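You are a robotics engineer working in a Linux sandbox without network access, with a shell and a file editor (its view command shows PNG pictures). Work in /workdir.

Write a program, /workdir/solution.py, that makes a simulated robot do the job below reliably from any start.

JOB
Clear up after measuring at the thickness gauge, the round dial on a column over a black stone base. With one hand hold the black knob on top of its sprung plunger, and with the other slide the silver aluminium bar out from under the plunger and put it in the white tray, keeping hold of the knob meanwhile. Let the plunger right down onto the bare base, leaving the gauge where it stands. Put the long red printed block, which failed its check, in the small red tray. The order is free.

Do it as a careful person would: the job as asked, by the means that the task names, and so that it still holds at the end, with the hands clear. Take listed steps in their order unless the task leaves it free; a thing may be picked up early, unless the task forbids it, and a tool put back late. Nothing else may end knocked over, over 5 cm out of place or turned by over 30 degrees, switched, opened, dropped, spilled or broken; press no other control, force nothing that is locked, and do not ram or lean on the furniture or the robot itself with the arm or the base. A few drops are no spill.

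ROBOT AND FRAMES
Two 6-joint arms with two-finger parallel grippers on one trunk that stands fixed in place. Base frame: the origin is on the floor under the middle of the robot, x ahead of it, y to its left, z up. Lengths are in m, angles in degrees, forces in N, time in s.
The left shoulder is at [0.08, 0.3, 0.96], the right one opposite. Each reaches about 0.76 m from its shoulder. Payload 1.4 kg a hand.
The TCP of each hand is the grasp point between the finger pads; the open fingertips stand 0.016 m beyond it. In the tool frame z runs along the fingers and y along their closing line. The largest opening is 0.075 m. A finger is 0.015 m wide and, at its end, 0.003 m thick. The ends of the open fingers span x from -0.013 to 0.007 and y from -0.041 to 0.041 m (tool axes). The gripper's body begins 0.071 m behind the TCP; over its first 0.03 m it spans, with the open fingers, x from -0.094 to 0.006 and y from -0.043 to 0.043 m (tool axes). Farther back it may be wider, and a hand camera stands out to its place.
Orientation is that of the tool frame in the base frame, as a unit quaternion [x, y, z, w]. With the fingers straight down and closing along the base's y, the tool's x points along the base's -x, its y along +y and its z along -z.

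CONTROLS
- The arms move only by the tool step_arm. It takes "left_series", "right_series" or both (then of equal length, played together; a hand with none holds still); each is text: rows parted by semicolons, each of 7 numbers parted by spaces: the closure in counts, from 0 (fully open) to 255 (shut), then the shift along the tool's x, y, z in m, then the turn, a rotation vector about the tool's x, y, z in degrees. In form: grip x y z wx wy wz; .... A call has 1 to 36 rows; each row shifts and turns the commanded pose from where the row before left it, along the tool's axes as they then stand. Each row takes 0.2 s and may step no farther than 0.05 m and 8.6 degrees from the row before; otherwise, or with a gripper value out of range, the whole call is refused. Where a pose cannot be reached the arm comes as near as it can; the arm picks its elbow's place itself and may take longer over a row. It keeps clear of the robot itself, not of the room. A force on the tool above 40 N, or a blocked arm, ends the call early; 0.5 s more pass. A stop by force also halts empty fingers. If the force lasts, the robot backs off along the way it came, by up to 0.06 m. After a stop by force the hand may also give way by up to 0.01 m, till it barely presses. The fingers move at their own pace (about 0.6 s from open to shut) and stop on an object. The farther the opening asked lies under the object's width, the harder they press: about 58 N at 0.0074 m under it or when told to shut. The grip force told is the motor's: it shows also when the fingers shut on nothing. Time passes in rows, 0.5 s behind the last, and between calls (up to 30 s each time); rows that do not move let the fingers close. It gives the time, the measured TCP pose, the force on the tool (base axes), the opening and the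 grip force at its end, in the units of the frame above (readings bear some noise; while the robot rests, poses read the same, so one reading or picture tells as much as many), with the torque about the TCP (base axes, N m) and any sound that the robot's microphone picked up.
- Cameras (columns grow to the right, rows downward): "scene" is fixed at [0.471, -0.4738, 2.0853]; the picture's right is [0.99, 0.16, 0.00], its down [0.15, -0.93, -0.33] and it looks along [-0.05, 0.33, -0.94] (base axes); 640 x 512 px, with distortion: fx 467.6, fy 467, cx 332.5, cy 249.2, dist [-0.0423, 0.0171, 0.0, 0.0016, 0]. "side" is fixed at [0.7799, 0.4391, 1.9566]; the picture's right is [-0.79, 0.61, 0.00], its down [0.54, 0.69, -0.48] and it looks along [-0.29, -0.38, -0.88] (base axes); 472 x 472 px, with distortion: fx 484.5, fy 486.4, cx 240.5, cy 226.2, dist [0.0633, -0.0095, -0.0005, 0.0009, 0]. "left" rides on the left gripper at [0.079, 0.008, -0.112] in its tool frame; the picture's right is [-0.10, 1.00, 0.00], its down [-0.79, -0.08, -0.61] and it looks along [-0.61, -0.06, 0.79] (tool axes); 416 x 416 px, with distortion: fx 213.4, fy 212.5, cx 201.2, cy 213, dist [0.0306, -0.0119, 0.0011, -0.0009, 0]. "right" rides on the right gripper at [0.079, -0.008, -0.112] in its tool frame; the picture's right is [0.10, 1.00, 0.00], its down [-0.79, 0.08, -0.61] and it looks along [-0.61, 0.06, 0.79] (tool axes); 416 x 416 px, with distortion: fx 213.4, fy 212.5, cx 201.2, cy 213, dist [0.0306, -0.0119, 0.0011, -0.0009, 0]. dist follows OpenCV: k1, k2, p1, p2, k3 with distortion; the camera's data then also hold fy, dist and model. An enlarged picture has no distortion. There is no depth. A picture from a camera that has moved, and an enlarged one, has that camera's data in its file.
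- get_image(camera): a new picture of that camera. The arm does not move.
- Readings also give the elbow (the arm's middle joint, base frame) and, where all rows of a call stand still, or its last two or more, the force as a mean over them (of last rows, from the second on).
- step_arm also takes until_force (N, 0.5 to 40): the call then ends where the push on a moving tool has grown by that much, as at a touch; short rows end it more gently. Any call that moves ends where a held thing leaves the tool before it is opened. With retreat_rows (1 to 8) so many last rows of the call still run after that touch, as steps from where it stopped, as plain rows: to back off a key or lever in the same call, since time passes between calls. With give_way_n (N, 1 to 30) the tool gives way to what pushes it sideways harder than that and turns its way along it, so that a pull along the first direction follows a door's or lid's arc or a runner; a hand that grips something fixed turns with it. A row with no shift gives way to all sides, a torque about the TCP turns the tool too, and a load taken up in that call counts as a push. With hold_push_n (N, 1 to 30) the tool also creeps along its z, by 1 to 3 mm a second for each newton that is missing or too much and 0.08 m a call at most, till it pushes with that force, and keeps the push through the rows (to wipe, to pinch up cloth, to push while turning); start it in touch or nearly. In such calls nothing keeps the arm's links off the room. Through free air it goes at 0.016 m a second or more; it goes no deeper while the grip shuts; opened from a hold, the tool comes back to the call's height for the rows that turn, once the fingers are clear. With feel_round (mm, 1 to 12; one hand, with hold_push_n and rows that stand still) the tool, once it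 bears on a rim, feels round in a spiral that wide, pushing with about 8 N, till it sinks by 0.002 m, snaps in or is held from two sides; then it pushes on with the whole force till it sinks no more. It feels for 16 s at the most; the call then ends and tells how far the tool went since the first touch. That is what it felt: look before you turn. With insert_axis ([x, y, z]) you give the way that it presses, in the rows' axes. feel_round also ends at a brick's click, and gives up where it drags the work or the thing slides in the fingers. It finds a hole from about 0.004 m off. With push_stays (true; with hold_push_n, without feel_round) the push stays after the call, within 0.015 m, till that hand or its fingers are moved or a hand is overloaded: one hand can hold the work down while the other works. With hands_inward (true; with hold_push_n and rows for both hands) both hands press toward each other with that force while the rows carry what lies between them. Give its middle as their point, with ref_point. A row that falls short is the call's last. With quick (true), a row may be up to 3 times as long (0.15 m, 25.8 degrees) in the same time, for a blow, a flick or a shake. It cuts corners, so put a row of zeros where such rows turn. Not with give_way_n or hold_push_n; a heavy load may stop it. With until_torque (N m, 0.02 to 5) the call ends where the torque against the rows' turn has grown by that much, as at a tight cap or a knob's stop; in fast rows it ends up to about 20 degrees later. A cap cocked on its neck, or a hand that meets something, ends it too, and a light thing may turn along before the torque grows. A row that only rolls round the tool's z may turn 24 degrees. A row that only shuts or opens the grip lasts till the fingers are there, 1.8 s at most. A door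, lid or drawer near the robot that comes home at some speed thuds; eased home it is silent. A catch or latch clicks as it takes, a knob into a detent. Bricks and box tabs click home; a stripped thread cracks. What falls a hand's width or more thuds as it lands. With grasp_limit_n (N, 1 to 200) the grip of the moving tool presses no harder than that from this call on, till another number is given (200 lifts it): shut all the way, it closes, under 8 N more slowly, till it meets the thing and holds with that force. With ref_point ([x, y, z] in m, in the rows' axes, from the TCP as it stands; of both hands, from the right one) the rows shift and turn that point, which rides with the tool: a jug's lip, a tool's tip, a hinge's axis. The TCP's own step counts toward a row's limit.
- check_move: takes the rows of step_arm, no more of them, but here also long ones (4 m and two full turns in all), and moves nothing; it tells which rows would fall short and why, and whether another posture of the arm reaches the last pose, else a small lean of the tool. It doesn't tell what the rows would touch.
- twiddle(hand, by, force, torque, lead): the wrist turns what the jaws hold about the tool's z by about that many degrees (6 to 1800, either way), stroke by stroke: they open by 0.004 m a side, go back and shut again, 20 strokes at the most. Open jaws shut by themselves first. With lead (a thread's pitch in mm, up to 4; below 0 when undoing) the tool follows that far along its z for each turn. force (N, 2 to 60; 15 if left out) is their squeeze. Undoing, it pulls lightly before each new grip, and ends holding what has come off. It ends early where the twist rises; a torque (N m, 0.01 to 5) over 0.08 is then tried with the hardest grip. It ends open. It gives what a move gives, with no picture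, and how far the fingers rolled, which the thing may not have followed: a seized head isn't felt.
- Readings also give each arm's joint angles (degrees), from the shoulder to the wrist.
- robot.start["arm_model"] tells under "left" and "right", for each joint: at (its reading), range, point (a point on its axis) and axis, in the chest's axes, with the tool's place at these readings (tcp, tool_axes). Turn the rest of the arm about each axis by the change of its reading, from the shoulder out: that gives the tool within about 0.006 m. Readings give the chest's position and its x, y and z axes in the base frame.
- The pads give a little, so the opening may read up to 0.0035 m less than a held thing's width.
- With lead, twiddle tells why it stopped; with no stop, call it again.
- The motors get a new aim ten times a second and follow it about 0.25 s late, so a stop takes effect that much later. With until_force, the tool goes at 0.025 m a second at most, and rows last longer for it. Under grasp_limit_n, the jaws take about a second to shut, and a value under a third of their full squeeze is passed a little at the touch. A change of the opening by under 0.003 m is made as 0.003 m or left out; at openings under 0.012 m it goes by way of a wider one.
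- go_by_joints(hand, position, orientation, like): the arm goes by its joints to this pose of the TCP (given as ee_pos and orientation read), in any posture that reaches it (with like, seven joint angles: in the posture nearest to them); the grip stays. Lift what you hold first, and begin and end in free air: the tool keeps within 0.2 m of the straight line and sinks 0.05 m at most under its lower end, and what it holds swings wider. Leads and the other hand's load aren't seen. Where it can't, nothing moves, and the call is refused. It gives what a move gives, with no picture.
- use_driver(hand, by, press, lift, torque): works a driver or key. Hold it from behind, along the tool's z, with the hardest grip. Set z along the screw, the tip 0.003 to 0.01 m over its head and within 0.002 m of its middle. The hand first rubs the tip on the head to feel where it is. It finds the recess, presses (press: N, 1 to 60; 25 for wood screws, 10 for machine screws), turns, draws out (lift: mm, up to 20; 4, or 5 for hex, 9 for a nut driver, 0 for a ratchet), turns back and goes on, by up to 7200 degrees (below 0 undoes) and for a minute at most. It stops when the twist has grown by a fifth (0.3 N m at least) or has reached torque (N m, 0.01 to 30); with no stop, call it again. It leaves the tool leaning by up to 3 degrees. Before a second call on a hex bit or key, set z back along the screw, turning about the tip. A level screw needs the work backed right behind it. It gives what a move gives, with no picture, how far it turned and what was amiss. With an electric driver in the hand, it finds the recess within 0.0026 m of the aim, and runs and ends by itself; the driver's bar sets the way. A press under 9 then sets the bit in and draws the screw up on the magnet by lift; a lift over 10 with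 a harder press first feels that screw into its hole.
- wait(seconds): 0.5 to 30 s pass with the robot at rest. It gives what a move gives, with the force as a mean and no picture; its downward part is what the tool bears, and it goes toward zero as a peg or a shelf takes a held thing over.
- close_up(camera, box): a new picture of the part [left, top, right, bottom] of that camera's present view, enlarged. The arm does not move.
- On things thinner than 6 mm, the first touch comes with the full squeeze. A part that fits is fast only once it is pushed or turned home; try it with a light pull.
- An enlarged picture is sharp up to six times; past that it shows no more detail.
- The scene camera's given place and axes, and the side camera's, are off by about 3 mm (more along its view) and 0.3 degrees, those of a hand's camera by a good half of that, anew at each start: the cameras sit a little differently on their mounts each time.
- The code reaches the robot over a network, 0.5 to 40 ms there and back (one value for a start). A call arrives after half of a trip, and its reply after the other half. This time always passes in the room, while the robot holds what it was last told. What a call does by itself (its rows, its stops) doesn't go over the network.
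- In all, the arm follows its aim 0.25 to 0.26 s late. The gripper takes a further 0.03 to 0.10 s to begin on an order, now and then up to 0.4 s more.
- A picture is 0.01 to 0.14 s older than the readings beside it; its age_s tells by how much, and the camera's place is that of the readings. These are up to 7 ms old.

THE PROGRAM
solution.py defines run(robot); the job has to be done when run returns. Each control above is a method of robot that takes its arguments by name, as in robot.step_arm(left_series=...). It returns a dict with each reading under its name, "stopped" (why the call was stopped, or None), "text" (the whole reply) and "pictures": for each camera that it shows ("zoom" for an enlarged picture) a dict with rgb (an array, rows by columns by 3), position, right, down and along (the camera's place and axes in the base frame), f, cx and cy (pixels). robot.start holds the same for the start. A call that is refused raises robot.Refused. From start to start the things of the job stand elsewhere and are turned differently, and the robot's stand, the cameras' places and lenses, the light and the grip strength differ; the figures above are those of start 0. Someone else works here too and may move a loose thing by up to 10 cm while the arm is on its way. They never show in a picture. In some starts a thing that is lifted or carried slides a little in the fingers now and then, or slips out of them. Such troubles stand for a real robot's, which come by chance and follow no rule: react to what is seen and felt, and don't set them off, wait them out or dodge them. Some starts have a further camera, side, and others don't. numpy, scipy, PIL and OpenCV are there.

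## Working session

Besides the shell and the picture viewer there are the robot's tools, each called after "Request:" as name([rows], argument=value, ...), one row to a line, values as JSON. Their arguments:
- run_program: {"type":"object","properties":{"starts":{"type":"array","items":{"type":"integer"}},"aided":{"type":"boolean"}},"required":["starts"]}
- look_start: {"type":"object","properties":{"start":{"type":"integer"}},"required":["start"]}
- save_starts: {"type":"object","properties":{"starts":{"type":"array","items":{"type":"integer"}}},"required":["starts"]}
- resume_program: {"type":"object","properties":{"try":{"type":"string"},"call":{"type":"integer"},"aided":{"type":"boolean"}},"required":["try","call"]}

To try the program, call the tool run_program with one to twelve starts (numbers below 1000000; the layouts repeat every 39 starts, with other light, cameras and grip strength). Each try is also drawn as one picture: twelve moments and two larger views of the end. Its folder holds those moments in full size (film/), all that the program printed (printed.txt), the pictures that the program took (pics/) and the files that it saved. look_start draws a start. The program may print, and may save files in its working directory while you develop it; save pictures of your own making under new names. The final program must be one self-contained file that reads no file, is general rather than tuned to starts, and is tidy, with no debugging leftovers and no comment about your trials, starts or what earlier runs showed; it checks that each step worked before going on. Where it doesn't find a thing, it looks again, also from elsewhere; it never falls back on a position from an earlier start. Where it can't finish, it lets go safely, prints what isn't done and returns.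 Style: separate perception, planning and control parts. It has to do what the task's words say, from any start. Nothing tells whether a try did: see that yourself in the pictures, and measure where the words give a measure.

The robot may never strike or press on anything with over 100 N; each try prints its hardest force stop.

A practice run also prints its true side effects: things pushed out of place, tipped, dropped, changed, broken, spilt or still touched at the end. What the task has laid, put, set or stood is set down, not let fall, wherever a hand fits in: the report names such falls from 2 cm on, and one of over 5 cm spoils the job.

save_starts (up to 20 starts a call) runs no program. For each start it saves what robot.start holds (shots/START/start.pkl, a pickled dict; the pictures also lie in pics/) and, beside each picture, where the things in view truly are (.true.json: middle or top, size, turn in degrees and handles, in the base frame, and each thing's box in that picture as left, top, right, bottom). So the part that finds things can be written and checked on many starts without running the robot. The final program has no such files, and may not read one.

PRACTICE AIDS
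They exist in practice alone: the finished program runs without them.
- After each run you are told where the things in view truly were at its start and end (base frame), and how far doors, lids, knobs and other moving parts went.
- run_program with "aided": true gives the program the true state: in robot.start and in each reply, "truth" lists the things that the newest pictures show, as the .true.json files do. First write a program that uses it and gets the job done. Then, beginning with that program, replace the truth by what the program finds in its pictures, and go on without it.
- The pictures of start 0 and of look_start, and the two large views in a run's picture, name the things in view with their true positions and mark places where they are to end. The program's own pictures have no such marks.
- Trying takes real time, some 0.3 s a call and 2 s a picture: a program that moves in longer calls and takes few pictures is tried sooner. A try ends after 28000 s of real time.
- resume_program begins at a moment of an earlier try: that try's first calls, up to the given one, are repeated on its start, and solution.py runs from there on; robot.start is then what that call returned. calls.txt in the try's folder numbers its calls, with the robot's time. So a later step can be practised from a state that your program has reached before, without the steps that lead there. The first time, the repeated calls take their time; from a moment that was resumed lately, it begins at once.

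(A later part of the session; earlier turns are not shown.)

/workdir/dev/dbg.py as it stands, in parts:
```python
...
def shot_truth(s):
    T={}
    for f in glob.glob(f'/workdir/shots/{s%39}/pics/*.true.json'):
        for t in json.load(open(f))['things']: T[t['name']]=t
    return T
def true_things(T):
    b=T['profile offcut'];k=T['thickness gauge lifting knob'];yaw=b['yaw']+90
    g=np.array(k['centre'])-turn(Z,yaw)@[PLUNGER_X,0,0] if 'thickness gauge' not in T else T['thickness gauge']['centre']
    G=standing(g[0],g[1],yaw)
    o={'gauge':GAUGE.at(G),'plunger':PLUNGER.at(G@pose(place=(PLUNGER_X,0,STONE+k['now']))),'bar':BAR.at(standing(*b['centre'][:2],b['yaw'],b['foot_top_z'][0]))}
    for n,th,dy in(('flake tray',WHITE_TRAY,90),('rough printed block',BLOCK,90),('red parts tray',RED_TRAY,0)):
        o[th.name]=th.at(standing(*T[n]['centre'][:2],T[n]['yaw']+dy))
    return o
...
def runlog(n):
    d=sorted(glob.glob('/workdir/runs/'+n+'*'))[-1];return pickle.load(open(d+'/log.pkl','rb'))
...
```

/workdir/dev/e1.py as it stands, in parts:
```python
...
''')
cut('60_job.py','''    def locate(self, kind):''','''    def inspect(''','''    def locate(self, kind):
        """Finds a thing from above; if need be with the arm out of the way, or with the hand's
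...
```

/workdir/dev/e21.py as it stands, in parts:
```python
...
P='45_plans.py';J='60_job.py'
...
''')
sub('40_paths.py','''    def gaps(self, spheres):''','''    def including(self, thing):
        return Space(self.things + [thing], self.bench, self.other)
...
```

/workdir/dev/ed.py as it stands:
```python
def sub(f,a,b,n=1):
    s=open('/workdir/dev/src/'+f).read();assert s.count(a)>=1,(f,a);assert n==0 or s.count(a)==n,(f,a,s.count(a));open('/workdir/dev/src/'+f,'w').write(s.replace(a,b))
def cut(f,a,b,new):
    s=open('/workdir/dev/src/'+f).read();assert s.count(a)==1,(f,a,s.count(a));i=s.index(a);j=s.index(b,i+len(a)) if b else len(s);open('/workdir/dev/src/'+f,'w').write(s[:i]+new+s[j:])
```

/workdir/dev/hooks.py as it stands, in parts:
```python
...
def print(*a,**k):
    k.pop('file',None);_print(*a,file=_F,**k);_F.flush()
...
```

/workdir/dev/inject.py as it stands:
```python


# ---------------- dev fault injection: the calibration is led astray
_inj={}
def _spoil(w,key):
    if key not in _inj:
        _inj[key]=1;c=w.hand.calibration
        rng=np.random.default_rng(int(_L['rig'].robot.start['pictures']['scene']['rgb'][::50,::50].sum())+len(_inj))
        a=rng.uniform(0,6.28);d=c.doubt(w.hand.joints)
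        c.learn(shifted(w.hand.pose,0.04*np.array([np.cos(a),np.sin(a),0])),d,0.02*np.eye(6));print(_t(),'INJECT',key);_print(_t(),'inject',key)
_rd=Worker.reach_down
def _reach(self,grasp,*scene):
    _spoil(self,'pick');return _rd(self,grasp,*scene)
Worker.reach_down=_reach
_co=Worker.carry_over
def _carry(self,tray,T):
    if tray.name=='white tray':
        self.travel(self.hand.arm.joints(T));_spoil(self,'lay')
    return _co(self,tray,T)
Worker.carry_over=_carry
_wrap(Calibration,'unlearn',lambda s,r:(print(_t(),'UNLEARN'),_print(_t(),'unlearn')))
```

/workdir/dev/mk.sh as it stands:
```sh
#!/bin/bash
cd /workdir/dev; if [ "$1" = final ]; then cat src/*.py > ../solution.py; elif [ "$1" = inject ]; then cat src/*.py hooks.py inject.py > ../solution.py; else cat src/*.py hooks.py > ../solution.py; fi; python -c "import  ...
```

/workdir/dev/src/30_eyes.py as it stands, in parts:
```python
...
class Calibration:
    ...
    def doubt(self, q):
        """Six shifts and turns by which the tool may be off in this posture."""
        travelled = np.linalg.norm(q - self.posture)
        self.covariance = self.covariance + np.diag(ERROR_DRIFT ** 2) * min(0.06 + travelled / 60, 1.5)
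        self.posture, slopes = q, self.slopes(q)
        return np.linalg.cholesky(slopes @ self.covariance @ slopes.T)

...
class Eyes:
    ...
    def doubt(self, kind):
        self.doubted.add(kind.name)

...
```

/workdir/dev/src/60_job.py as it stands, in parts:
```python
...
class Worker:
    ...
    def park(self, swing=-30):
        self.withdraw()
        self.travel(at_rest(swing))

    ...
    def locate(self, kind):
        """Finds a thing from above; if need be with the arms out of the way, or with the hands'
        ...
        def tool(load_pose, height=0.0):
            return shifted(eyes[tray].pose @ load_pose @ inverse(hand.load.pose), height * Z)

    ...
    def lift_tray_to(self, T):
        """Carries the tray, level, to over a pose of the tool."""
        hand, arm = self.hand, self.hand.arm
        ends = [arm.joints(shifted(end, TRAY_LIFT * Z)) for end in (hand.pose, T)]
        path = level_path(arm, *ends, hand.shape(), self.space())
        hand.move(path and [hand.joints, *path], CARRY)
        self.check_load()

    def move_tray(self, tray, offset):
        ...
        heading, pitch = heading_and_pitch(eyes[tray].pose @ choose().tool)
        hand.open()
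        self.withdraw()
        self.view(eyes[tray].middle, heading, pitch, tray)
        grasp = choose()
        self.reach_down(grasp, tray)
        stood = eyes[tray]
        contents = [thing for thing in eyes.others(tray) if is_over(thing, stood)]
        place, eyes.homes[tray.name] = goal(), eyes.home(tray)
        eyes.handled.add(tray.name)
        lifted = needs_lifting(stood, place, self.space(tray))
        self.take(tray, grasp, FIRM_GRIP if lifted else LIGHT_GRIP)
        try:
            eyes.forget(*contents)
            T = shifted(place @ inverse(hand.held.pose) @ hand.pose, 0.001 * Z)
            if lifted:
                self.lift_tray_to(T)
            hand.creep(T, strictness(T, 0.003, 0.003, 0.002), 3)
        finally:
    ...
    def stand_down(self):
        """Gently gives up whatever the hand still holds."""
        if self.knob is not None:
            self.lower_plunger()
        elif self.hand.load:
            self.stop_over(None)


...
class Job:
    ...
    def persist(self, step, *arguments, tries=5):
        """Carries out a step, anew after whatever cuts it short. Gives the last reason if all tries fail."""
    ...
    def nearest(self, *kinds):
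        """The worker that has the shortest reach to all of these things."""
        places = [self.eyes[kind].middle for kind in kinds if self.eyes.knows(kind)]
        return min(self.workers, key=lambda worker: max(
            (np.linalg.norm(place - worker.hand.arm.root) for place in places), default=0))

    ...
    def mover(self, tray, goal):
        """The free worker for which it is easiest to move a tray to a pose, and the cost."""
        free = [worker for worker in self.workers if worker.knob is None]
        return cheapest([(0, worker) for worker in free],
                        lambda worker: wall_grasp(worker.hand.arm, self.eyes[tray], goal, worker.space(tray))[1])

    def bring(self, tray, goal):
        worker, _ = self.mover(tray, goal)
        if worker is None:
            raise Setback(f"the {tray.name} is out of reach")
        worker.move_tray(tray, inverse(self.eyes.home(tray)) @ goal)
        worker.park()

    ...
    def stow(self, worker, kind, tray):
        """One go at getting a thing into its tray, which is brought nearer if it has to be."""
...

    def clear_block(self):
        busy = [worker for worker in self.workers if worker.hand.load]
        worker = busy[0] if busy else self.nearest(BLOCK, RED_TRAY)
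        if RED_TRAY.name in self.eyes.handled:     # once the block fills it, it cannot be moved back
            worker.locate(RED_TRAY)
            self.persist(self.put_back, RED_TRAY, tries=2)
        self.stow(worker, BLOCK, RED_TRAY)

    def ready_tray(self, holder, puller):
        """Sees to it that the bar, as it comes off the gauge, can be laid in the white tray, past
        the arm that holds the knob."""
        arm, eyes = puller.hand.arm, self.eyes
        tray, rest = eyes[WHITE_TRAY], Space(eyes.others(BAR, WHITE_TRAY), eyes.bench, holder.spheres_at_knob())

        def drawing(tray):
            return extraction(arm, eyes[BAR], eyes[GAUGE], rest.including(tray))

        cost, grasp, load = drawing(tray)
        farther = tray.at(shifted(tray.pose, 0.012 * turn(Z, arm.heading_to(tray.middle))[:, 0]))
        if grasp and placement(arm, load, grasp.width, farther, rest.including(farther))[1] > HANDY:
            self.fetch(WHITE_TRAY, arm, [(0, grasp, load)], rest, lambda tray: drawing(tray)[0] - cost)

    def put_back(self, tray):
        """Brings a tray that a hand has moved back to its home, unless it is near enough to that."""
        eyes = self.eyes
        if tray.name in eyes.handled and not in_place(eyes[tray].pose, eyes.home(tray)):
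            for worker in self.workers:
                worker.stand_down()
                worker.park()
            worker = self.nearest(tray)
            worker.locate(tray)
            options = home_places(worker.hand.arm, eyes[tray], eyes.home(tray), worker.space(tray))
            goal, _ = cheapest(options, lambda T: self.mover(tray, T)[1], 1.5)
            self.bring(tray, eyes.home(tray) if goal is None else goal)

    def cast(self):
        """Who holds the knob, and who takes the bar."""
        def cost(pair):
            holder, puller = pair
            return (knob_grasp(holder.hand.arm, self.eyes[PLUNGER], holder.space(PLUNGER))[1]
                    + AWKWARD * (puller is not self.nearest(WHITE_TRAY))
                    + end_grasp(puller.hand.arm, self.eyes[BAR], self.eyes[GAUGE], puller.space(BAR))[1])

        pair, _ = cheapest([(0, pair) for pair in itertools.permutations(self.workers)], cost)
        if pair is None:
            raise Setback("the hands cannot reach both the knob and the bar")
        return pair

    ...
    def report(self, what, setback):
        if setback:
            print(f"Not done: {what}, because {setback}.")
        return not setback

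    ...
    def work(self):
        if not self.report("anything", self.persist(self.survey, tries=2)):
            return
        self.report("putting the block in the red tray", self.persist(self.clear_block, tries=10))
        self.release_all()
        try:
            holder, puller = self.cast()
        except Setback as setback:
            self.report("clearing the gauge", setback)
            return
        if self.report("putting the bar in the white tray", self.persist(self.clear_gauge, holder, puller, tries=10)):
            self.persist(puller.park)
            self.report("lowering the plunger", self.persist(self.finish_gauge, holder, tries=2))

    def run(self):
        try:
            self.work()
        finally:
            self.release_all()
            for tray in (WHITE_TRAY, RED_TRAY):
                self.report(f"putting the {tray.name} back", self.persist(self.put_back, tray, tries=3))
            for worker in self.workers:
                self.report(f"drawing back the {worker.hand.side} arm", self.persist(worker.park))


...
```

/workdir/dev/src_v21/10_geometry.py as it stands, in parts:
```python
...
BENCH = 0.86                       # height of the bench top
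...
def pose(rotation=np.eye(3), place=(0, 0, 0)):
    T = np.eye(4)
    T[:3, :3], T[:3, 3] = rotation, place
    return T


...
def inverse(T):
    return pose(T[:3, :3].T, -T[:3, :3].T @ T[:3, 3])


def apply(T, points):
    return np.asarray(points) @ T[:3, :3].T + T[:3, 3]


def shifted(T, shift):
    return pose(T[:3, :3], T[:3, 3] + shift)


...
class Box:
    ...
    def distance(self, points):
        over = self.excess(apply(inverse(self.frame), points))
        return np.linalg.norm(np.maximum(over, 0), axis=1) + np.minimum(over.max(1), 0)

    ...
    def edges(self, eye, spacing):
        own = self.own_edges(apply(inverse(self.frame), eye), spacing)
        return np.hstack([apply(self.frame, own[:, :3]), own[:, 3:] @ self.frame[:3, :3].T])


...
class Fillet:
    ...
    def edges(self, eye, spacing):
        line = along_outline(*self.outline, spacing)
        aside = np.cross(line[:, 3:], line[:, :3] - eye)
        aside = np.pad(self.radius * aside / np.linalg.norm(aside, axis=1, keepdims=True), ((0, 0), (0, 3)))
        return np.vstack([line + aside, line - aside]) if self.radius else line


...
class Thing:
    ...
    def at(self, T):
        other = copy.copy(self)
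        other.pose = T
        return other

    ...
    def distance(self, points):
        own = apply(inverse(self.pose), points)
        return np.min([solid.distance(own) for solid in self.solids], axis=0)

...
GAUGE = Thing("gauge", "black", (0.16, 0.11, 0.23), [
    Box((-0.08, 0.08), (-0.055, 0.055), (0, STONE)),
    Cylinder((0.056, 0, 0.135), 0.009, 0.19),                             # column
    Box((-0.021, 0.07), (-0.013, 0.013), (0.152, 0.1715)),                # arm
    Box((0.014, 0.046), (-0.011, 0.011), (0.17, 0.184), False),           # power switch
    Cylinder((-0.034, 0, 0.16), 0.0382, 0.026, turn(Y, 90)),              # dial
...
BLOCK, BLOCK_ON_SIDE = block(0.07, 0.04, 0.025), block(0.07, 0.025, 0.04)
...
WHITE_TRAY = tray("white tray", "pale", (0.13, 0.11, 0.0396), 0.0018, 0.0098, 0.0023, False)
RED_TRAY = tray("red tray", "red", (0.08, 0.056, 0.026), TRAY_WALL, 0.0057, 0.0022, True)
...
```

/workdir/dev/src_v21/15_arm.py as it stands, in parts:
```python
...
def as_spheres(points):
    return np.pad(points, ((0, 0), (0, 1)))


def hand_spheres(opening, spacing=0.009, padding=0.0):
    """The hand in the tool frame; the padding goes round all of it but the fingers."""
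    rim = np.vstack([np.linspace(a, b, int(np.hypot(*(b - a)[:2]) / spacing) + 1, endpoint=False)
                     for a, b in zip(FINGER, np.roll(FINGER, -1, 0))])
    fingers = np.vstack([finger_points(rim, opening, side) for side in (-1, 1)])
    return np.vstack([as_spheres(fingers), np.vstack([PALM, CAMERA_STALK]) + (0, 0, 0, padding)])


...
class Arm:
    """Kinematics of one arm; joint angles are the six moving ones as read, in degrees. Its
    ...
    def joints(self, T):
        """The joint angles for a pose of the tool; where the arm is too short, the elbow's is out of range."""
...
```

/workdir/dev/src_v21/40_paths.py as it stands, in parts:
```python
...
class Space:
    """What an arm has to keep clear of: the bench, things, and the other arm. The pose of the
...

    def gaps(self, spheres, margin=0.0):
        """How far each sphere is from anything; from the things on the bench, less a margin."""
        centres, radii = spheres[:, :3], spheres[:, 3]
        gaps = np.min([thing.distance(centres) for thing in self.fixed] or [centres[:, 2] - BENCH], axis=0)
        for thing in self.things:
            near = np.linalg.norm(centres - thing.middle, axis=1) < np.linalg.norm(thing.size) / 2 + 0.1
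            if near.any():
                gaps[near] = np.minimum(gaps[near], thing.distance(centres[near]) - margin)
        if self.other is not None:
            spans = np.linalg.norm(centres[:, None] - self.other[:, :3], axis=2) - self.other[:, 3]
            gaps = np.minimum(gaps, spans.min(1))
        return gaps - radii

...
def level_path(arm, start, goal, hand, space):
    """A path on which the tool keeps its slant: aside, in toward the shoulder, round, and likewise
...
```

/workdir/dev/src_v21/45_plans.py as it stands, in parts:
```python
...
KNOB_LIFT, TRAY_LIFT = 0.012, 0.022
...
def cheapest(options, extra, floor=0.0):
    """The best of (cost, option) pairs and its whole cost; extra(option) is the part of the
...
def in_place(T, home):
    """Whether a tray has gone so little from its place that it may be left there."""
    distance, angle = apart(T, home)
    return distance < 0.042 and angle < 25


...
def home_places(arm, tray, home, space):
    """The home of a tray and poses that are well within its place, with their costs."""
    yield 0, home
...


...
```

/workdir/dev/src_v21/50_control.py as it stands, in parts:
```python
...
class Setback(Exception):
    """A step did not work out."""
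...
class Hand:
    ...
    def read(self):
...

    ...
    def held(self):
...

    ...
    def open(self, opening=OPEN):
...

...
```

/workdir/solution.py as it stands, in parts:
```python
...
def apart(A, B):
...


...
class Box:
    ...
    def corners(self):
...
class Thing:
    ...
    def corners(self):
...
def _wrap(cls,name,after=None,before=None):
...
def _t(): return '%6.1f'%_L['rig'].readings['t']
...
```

```bash
cd /workdir/runs/054_start829; awk '$2>=469 && $2<=490' calls.txt; cd /workdir; grep -l lift_tray_to runs/*/log.txt | sed 's/.*start//; s/\/.*//' | awk '{print $1%39}' | sort -n | uniq -c | tr '\n' ';'; echo; grep -l "move_tray . white" runs/0[3-5]*/log.txt | sed 's/.*start//; s/\/.*//' | awk '{print $1%39}' | sort -n | uniq -c | tr '\n' ';'; echo;  grep -l "move_tray . red" runs/0[3-5]*/log.txt | sed 's/.*start//; s/\/.*//' | awk '{print $1%39}' | sort -n | uniq -c | tr '\n' ';'; cd dev; export PYTHONPATH=.:$PYTHONPATH OMP_NUM_THREADS=1; python - <<'E'
from dbg import *
L=runlog('054')
T=true_things(shot_truth(829));G=T['gauge']
F=[f for f in L['follow'] if 470<f[1]<484]
h=L['fits'][86]['hands']['right']
arm=Arm('right');corr=h[0]@inverse(arm.tool(h[2]))
print([ (f[1],len(f[2])) for f in F])
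f0=[f for f in L['follow'] if f[1]<470][-1]
tray=WHITE_TRAY.at(L['fits'][86]['end'][0][1])
load=tray.at(inverse(corr@arm.tool(f0[3]))@tray.pose)
for q in F[0][2][::2]:
    Tt=corr@arm.tool(q);held=load.at(Tt@load.pose);P=held.edges(Z,0.008)[0]
    print(np.round(Tt[:3,3],3),'low %.3f'%(P[:,2].min()-BENCH),'gap %.3f'%G.distance(P).min(),'if 3cm lower %.3f'%G.distance(P-0.03*Z).min(),'edge %.3f'%apply(inverse(G.pose),held.middle)[0])
E
```

```text
343 469.4 s step_arm
344 471.6 s step_arm
345 481.1 s step_arm
346 482.3 s step_arm
347 483.2 s step_arm
348 484.2 s step_arm
349 485.3 s step_arm
350 486.2 s step_arm
351 487.1 s step_arm
352 488.1 s step_arm
353 489.2 s step_arm
      7 10;      5 30;
      3 4;      3 7;      9 10;      1 30;
      4 5;      3 7;      1 10;      2 32;[(482.3, 36), (483.2, 1)]
[ 0.315 -0.475  0.908] low 0.006 gap 0.077 if 3cm lower 0.077 edge -0.030
[ 0.308 -0.47   0.94 ] low 0.037 gap 0.079 if 3cm lower 0.079 edge -0.038
[ 0.319 -0.445  0.959] low 0.056 gap 0.058 if 3cm lower 0.055 edge -0.052
[ 0.339 -0.402  0.96 ] low 0.057 gap 0.017 if 3cm lower -0.001 edge -0.077
[ 0.352 -0.357  0.961] low 0.058 gap 0.018 if 3cm lower -0.012 edge -0.108
[ 0.358 -0.31   0.962] low 0.059 gap 0.019 if 3cm lower -0.007 edge -0.146
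[ 0.356 -0.263  0.964] low 0.060 gap 0.038 if 3cm lower 0.032 edge -0.190
[ 0.367 -0.229  0.963] low 0.059 gap 0.058 if 3cm lower 0.054 edge -0.213
[ 0.414 -0.219  0.958] low 0.053 gap 0.035 if 3cm lower 0.032 edge -0.187
[ 0.461 -0.208  0.952] low 0.048 gap 0.045 if 3cm lower 0.042 edge -0.161
[ 0.509 -0.198  0.947] low 0.043 gap 0.059 if 3cm lower 0.059 edge -0.135
[ 0.555 -0.188  0.942] low 0.038 gap 0.074 if 3cm lower 0.074 edge -0.109
[ 0.594 -0.179  0.938] low 0.033 gap 0.097 if 3cm lower 0.097 edge -0.088
[ 0.627 -0.172  0.934] low 0.030 gap 0.124 if 3cm lower 0.124 edge -0.069
[ 0.654 -0.166  0.931] low 0.027 gap 0.147 if 3cm lower 0.147 edge -0.054
[ 0.675 -0.162  0.929] low 0.025 gap 0.165 if 3cm lower 0.165 edge -0.043
[ 0.688 -0.201  0.922] low 0.018 gap 0.148 if 3cm lower 0.148 edge -0.002
[ 0.695 -0.24   0.916] low 0.012 gap 0.126 if 3cm lower 0.126 edge 0.035
```

```bash
cd /workdir/dev; export PYTHONPATH=.:$PYTHONPATH OMP_NUM_THREADS=1; python - <<'E'
from ed import *
sub('60_job.py','''        place, eyes.homes[tray.name] = goal(), eyes.home(tray)
        eyes.handled.add(tray.name)
''','''        place = goal()
        eyes.handled.add(tray.name)
''')
cut('60_job.py','    def clear_block(self):','    def ready_tray(','''    def astray(self, tray):
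        """Whether a tray that a hand may have moved is seen from above to be out of place."""
        if tray.name not in self.eyes.handled:
            return False
        for worker in self.workers:
            worker.stand_down()
            worker.park()
        self.eyes.doubt(tray)
        self.nearest(tray).locate(tray)
        return not in_place(self.eyes[tray].pose, self.eyes.home(tray))

    def put_back(self, tray):
        if not self.astray(tray):
            return
        worker, home = self.nearest(tray), self.eyes.home(tray)
        options = home_places(worker.hand.arm, self.eyes[tray], home, worker.space(tray))
        goal, _ = cheapest(options, lambda T: self.mover(tray, T)[1], 1.5)
        self.bring(tray, home if goal is None else goal)
        if self.astray(tray):
            raise Setback(f"the {tray.name} is not back in its place")

    def clear_block(self):
        """One go at getting the block into its tray, which cannot be moved back once that fills it."""
        self.persist(self.put_back, RED_TRAY, tries=2)
        busy = [worker for worker in self.workers if worker.hand.load]
        self.stow(busy[0] if busy else self.nearest(BLOCK, RED_TRAY), BLOCK, RED_TRAY)

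''')
s=open('src/60_job.py').read()
a=s.index('    def put_back(self, tray):\n        """Brings a tray that a hand has moved back');b=s.index('    def cast(self):')
open('src/60_job.py','w').write(s[:a]+s[b:])
sub('60_job.py','''            for tray in (WHITE_TRAY, RED_TRAY):
                self.report(f"putting the {tray.name} back", self.persist(self.put_back, tray, tries=3))
''','''            self.report("putting the white tray back", self.persist(self.put_back, WHITE_TRAY, tries=6))
''')
sub('60_job.py','''        """Carries the tray, level, to over a pose of the tool."""
        hand, arm = self.hand, self.hand.arm
        ends = [arm.joints(shifted(end, TRAY_LIFT * Z)) for end in (hand.pose, T)]
        path = level_path(arm, *ends, hand.shape(), self.space())
''','''        """Carries the tray, level, to over a pose of the tool; if it can, round things rather than over them."""
        hand, arm, space = self.hand, self.hand.arm, self.space()
        ends = [arm.joints(shifted(end, TRAY_LIFT * Z)) for end in (hand.pose, T)]
        path = level_path(arm, *ends, hand.shape(), space.raised(0.04)) or level_path(arm, *ends, hand.shape(), space)
''')
sub('40_paths.py','''    def gaps(self, spheres, margin=0.0):''','''    def raised(self, height):
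        """The same, with the things also standing higher up."""
        higher = [thing.at(shifted(thing.pose, height * Z)) for thing in self.things]
        return Space(self.things + higher, self.bench, self.other)

    def gaps(self, spheres, margin=0.0):''')
E
awk 'length>120' src/*.py; python - <<'E'
from dbg import *
for run in ['054']+[os.path.basename(os.path.dirname(f)) for f in sorted(glob.glob('/workdir/runs/0[34]*/log.txt')) if 'lift_tray_to' in open(f).read()]:
    L=runlog(run);d=sorted(glob.glob('/workdir/runs/'+run+'*'))[-1];s=int(d.split('start')[1])
    T=true_things(shot_truth(s));G=T['gauge']
    for line in open(d+'/log.txt'):
        if 'lift_tray_to' not in line: continue
        t=float(line.split()[0]);side='right' if line.split()[2]=='r' else 'left'
        F=[f for f in L['follow'] if f[1]>t and f[0]==side]
        if len(F[0][2])<15: continue
        e=[e for e in L['fits'] if e['t']<t and e['cam']==side][-1];h=e['hands'][side]
        arm=Arm(side);corr=h[0]@inverse(arm.tool(h[2]))
        f0=[f for f in L['follow'] if f[1]<t and f[0]==side][-1]
        tray=WHITE_TRAY.at(e['end'][0][1]);load=tray.at(inverse(corr@arm.tool(f0[3]))@tray.pose)
        shape=np.vstack([hand_spheres(0.002),as_spheres(load.edges(Z,0.008)[0])])
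        sp=Space([G,T['plunger'],T['red tray']],G.pose@pose(place=-GAUGE.size[0]/2*X))
        a=arm.joints(shifted(arm.tool(f0[3]),TRAY_LIFT*Z));b=F[0][2][-1]
        out=[]
        for S in (sp,sp.raised(0.04)):
            t0=time.time();p=level_path(arm,a,b,shape,S)
            out.append(None if p is None else '%.3f/%.3f %.1fs'%(min(np.linalg.norm((arm.tool(q)[:3,3]-arm.root)[:2]) for q in p),min(G.distance(load.at(arm.tool(q)@load.pose).edges(Z,0.008)[0]-0.04*Z).min() for q in p),time.time()-t0))
        print(run,s%39,t,out)
E
```

```text
054 10 202.8 ['0.240/0.042 1.9s', '0.220/0.042 3.3s']
054 10 471.6 ['0.220/0.031 2.1s', '0.220/0.031 2.9s']
032_start556 10 105.3 ['0.240/0.038 2.1s', '0.220/0.038 3.7s']
032_start556 10 219.4 ['0.220/0.024 2.6s', '0.220/0.054 4.2s']
033_start556 10 122.1 ['0.240/0.038 2.1s', '0.220/0.038 3.4s']
033_start556 10 399.8 ['0.220/0.026 2.4s', '0.220/0.056 4.0s']
033_start634 10 115.2 ['0.240/0.037 2.1s', '0.240/0.037 3.3s']
033_start634 10 351.2 ['0.260/0.035 2.5s', '0.260/0.035 3.7s']
035_start615 30 112.1 ['0.340/0.017 0.8s', '0.280/0.055 2.0s']
035_start615 30 270.7 ['0.340/0.038 0.9s', '0.300/0.038 1.6s']
035_start673 10 98.0 ['0.240/0.021 2.1s', '0.240/0.021 3.1s']
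035_start673 10 268.6 [None, None]
```

```bash
cd /workdir/dev; ./mk.sh; cat >> ../solution.py <<'E'
_wrap(Worker,'clear_rim',None,lambda s,tray:_print(_t(),'rim %.1f'%(1e3*(s.hand.held.corners()[:,2].min()-BENCH-tray.size[2]))))
_wrap(Job,'astray',lambda s,r,tray:tray.name in s.eyes.handled and _print(_t(),'astray',tray.name,r,np.round(apart(s.eyes[tray].pose,s.eyes.home(tray)),3)))
E
```

```text
2869 ../solution.py
```

Request:
run_program(starts=[829,823,748,824], aided=true)

```text
start 829: the program ran to its end; ended at 1574 s after 1637 calls; force stops 0; side effects: flake tray was pushed out of place; flake tray was dropped, not set down; picture: runs/055_start829/film.png
truly, at the start (base frame, m): thickness gauge lifting knob middle [0.514, -0.33, 1.087], slid to 0.0195 (shut 0.0, open 0.04); profile offcut middle [0.525, -0.327, 0.91], turned -135.0 degrees; flake tray middle [0.774, -0.243, 0.88], turned -105.0 degrees; rough printed block middle [0.342, -0.53, 0.872], turned -74.0 degrees; red parts tray middle [0.387, -0.694, 0.873], turned 164.0 degrees; thickness gauge zero button middle [0.502, -0.319, 1.003], slid to -0.0 (shut 0.0, open 0.003); thickness gauge middle [0.537, -0.354, 0.975], turned -135.0 degrees; thickness gauge power switch middle [0.558, -0.374, 1.037], turned to -12.0 degrees (shut -12.0, open 12.0); assembly bench fittings drawer middle [0.69, -0.365, 0.745], slid to 0.0 (shut 0.0, open 0.33); printed knob middle [0.587, -0.615, 0.871], turned -135.0 degrees
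truly, at the end (base frame, m): thickness gauge lifting knob middle [0.514, -0.33, 1.087], slid to 0.0195 (shut 0.0, open 0.04); profile offcut middle [0.525, -0.327, 0.91], turned -135.0 degrees; flake tray middle [0.321, -0.325, 0.02], turned -124.0 degrees; rough printed block middle [0.393, -0.695, 0.876], turned -110.0 degrees; red parts tray middle [0.395, -0.694, 0.873], turned 161.0 degrees; thickness gauge zero button middle [0.502, -0.319, 1.003], slid to -0.0 (shut 0.0, open 0.003); thickness gauge power switch middle [0.558, -0.374, 1.037], turned to -12.0 degrees (shut -12.0, open 12.0); thickness gauge middle [0.537, -0.354, 0.975], turned -135.0 degrees; printed knob middle [0.587, -0.615, 0.871], turned -135.0 degrees; ribbon roll middle [0.552, -0.693, 0.881], turned -135.0 degrees; ribbon roll middle [0.488, -0.757, 0.881], turned -135.0 degrees; assembly bench prints drawer middle [0.301, -0.753, 0.745], slid to 0.0 (shut 0.0, open 0.33); battery cell middle [0.392, -0.831, 0.869], turned -135.0 degrees; layer-shifted test cube middle [0.679, -0.596, 0.87], turned -126.0 degrees; unfinished test cube middle [0.658, -0.643, 0.867], turned -117.0 degrees
truly, parts that move: thickness gauge lifting knob slides from 0 (shut) to 40 (open) mm: 19.5 at the start, 19.5 to 19.5 on the way, 19.5 at the end; thickness gauge zero button slides from 0 (shut) to 3 (open) mm: -0 at the start, -0 to -0 on the way, -0 at the end; thickness gauge power switch turns from -12 (shut) to 12 (open) degrees: -12 at the start, -12 to -12 on the way, -12 at the end; assembly bench fittings drawer slides from 0 (shut) to 330 (open) mm: 0 at the start, 0 to 0 on the way, 0 at the end; assembly bench prints drawer slides from 0 (shut) to 330 (open) mm: 0 at the start, 0 to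 0 on the way, 0 at the end; tag printer power switch turns from -12 (shut) to 12 (open) degrees: -12 at the start, -12 to -12 on the way, -12 at the end; tag printer print button slides from 0 (shut) to 3 (open) mm: -0 at the start, -0 to -0 on the way, -0 at the end; first printed roller bearing slides from 0 (shut) to 6 (open) mm: 0 at the start, 0 to 0 on the way, 0 at the end
  39.8 rim 12.7
 138.3 the right arm falls short
 219.4 the left arm does not reach that far
 238.4 the white tray is not to be seen
 316.1 the left arm does not reach that far
 334.4 the white tray is not to be seen
 410.3 the left arm does not reach that far
 415.0 the left arm does not reach that far
 429.5 the white tray is not to be seen
 505.2 the left arm does not reach that far
 509.7 the left arm does not reach that far
 523.5 the white tray is not to be seen
 620.0 the white tray is not to be seen
 696.8 the left arm does not reach that far
 713.7 the white tray is not to be seen
 787.4 the left arm does not reach that far
 805.8 the white tray is not to be seen
 881.9 the left arm does not reach that far
 886.2 the left arm does not reach that far
 899.9 the white tray is not to be seen
 976.0 the left arm does not reach that far
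 980.4 the left arm does not reach that far
 994.6 the white tray is not to be seen
NOT DONE putting the bar in the white tray the white tray is not to be seen
1069.6 the left arm does not reach that far
1086.8 the white tray is not to be seen
1161.4 the left arm does not reach that far
1179.1 the white tray is not to be seen
1258.1 the left arm does not reach that far
1277.6 the white tray is not to be seen
1361.3 the left arm does not reach that far
1365.5 the left arm does not reach that far
1380.8 the white tray is not to be seen
1460.6 the left arm does not reach that far
1464.6 the left arm does not reach that far
1479.2 the white tray is not to be seen
1555.2 the left arm does not reach that far
1572.4 the white tray is not to be seen
NOT DONE putting the white tray back the white tray is not to be seen

start 823: the program ran to its end; ended at 455 s after 294 calls; force stops 0; side effects: none; picture: runs/055_start823/film.png
truly, at the start (base frame, m): thickness gauge lifting knob middle [0.547, -0.32, 1.087], slid to 0.0195 (shut 0.0, open 0.04); profile offcut middle [0.552, -0.31, 0.91], turned -90.0 degrees; flake tray middle [0.699, -0.152, 0.88], turned -23.0 degrees; rough printed block middle [0.622, -0.587, 0.872], turned 72.0 degrees; red parts tray middle [0.621, -0.712, 0.873], turned 180.0 degrees; thickness gauge zero button middle [0.53, -0.32, 1.003], slid to -0.0 (shut 0.0, open 0.003); thickness gauge middle [0.58, -0.32, 0.975], turned -90.0 degrees; assembly bench swatches drawer middle [0.696, 0.33, 0.745], slid to 0.0 (shut 0.0, open 0.33); thickness gauge power switch middle [0.61, -0.32, 1.037], turned to -12.0 degrees (shut -12.0, open 12.0); flexible printed bumper middle [0.8, 0.27, 0.87]; flexible printed bumper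 middle [0.8, 0.37, 0.87]; assembly bench fittings drawer middle [0.696, -0.22, 0.745], slid to 0.0 (shut 0.0, open 0.33)
truly, at the end (base frame, m): thickness gauge lifting knob middle [0.547, -0.32, 1.067], slid to -0.0 (shut 0.0, open 0.04); profile offcut middle [0.7, -0.148, 0.874], turned -76.0 degrees; flake tray middle [0.699, -0.15, 0.88], turned -22.0 degrees; rough printed block middle [0.616, -0.711, 0.876], turned 87.0 degrees; red parts tray middle [0.615, -0.711, 0.873], turned 177.0 degrees; thickness gauge zero button middle [0.53, -0.32, 1.003], slid to -0.0 (shut 0.0, open 0.003); thickness gauge middle [0.58, -0.32, 0.975], turned -90.0 degrees; thickness gauge power switch middle [0.61, -0.32, 1.037], turned to -12.0 degrees (shut -12.0, open 12.0)
truly, parts that move: thickness gauge lifting knob slides from 0 (shut) to 40 (open) mm: 19.5 at the start, -0 to 31.6 on the way, -0 at the end; thickness gauge zero button slides from 0 (shut) to 3 (open) mm: -0 at the start, -0 to -0 on the way, -0 at the end; assembly bench swatches drawer slides from 0 (shut) to 330 (open) mm: 0 at the start, 0 to 0 on the way, 0 at the end; thickness gauge power switch turns from -12 (shut) to 12 (open) degrees: -12 at the start, -12 to -12 on the way, -12 at the end; assembly bench fittings drawer slides from 0 (shut) to 330 (open) mm: 0 at the start, 0 to 0 on the way, 0 at the end; assembly bench prints drawer slides from 0 (shut) to 330 (open) mm: 0 at the start, 0 to 0 on the way, 0 at the end; cell tester cradle spring contact slides from 0 (shut) to 5 (open) mm: -0 at the start, -0 to -0 on the way, -0 at the end; second printed roller bearing slides from 0 (shut) to 6 (open) mm: 0 at the start, 0 to 0 on the way, 0 at the end
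  37.2 rim 17.7
  70.8 rim 13.5
 177.6 the white tray is not where it was
 343.2 rim 13.3
 393.2 astray white tray True [ 0.137 21.321]
 452.4 astray white tray False [0.002 0.728]

start 748: the program ran to its end; ended at 388 s after 290 calls; force stops 0; side effects: none; picture: runs/055_start748/film.png
truly, at the start (base frame, m): thickness gauge lifting knob middle [0.497, -0.37, 1.087], slid to 0.0195 (shut 0.0, open 0.04); profile offcut middle [0.502, -0.36, 0.91], turned -90.0 degrees; flake tray middle [0.656, -0.219, 0.88], turned 177.0 degrees; rough printed block middle [0.665, -0.595, 0.872], turned -144.0 degrees; red parts tray middle [0.596, -0.72, 0.873], turned -164.0 degrees; assembly bench swatches drawer middle [0.646, 0.28, 0.745], slid to 0.0 (shut 0.0, open 0.33); flexible printed bumper middle [0.75, 0.32, 0.87]; flexible printed bumper middle [0.75, 0.22, 0.87]; thickness gauge zero button middle [0.48, -0.37, 1.003], slid to -0.0 (shut 0.0, open 0.003); thickness gauge middle [0.53, -0.37, 0.975], turned -90.0 degrees; spool rewinder crank middle [0.835, 0.287, 0.934], turned to 0.0 degrees (shut 0.0, open 360.0); printed housing middle [0.79, 0.1, 0.869], turned -90.0 degrees
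truly, at the end (base frame, m): thickness gauge lifting knob middle [0.497, -0.37, 1.067], slid to -0.0 (shut 0.0, open 0.04); profile offcut middle [0.66, -0.22, 0.874], turned -55.0 degrees; flake tray middle [0.656, -0.217, 0.88], turned 177.0 degrees; rough printed block middle [0.579, -0.707, 0.876], turned -98.0 degrees; red parts tray middle [0.577, -0.707, 0.873], turned 173.0 degrees; thickness gauge zero button middle [0.481, -0.37, 1.003], slid to -0.0 (shut 0.0, open 0.003); thickness gauge middle [0.53, -0.37, 0.975], turned -90.0 degrees; thickness gauge power switch middle [0.56, -0.37, 1.037], turned to -12.0 degrees (shut -12.0, open 12.0)
truly, parts that move: thickness gauge lifting knob slides from 0 (shut) to 40 (open) mm: 19.5 at the start, 0 to 28.8 on the way, -0 at the end; assembly bench swatches drawer slides from 0 (shut) to 330 (open) mm: 0 at the start, 0 to 0 on the way, 0 at the end; thickness gauge zero button slides from 0 (shut) to 3 (open) mm: -0 at the start, -0 to -0 on the way, -0 at the end; spool rewinder crank turns from 0 (shut) to 360 (open) degrees: 0 at the start, 0 to 0 on the way, 0 at the end; thickness gauge power switch turns from -12 (shut) to 12 (open) degrees: -12 at the start, -12 to -12 on the way, -12 at the end; assembly bench fittings drawer slides from 0 (shut) to 330 (open) mm: 0 at the start, 0 to 0 on the way, 0 at the end; assembly bench prints drawer slides from 0 (shut) to 330 (open) mm: 0 at the start, 0 to 0 on the way, 0 at the end; second printed roller bearing slides from 0 (shut) to 6 (open) mm: 0 at the start, 0 to 0 on the way, 0 at the end
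  28.5 the block or the red tray is out of reach
  93.6 rim 19.0
 287.7 rim 13.9
 326.4 astray white tray True [0.14 1.36]
 385.2 astray white tray False [0.002 0.403]

start 824: the program ran to its end; ended at 327 s after 274 calls; force stops 0; side effects: none; picture: runs/055_start824/film.png
truly, at the start (base frame, m): thickness gauge lifting knob middle [0.497, 0.08, 1.087], slid to 0.0195 (shut 0.0, open 0.04); profile offcut middle [0.502, 0.09, 0.91], turned -90.0 degrees; flake tray middle [0.563, 0.304, 0.88], turned 153.0 degrees; rough printed block middle [0.566, -0.276, 0.872], turned 180.0 degrees; red parts tray middle [0.483, -0.324, 0.873], turned 174.0 degrees; thickness gauge middle [0.53, 0.08, 0.975], turned -90.0 degrees; assembly bench prints drawer middle [0.646, -0.37, 0.745], slid to 0.0 (shut 0.0, open 0.33); assembly bench fittings drawer middle [0.646, 0.18, 0.745], slid to 0.0 (shut 0.0, open 0.33); thickness gauge power switch middle [0.56, 0.08, 1.037], turned to -12.0 degrees (shut -12.0, open 12.0); printed gear middle [0.76, 0.37, 0.869], turned -90.0 degrees; battery cell middle [0.765, -0.36, 0.869], turned -90.0 degrees; ribbon roll middle [0.78, -0.24, 0.881], turned -90.0 degrees; first printed roller bearing middle [0.79, 0.28, 0.879], slid to 0.0 (shut 0.0, open 0.006); printed roller middle [0.79, 0.28, 0.868], turned -90.0 degrees; battery cell middle [0.765, -0.45, 0.869], turned -90.0 degrees; printed bracket middle [0.75, 0.12, 0.877], turned -90.0 degrees
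truly, at the end (base frame, m): thickness gauge lifting knob middle [0.497, 0.08, 1.067], slid to -0.0 (shut 0.0, open 0.04); profile offcut middle [0.567, 0.303, 0.874], turned 34.0 degrees; flake tray middle [0.563, 0.304, 0.88], turned 153.0 degrees; rough printed block middle [0.485, -0.325, 0.876], turned 84.0 degrees; red parts tray middle [0.487, -0.324, 0.873], turned 175.0 degrees; thickness gauge zero button middle [0.48, 0.08, 1.003], slid to -0.0 (shut 0.0, open 0.003); thickness gauge middle [0.53, 0.08, 0.975], turned -90.0 degrees; thickness gauge power switch middle [0.56, 0.08, 1.037], turned to -12.0 degrees (shut -12.0, open 12.0); assembly bench prints drawer middle [0.646, -0.37, 0.745], slid to 0.0 (shut 0.0, open 0.33)
truly, parts that move: thickness gauge lifting knob slides from 0 (shut) to 40 (open) mm: 19.5 at the start, -0 to 31.8 on the way, -0 at the end; assembly bench prints drawer slides from 0 (shut) to 330 (open) mm: 0 at the start, 0 to 0 on the way, 0 at the end; assembly bench fittings drawer slides from 0 (shut) to 330 (open) mm: 0 at the start, 0 to 0 on the way, 0 at the end; thickness gauge power switch turns from -12 (shut) to 12 (open) degrees: -12 at the start, -12 to -12 on the way, -12 at the end; first printed roller bearing slides from 0 (shut) to 6 (open) mm: 0 at the start, 0 to 0 on the way, 0 at the end; thickness gauge zero button slides from 0 (shut) to 3 (open) mm: -0 at the start, -0 to -0 on the way, -0 at the end; second printed roller bearing slides from 0 (shut) to 6 (open) mm: 0 at the start, 0 to 0 on the way, 0 at the end; second printed housing brass insert slides from 0 (shut) to 6 (open) mm: 0 at the start, 0 to 0 on the way, 0 at the end
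  35.0 the block is not where it was
  71.1 a move ended early (stopped in row 7 (right hand): the held thing left the tool; the comma
 121.0 rim 14.4
 258.1 rim 7.8
```

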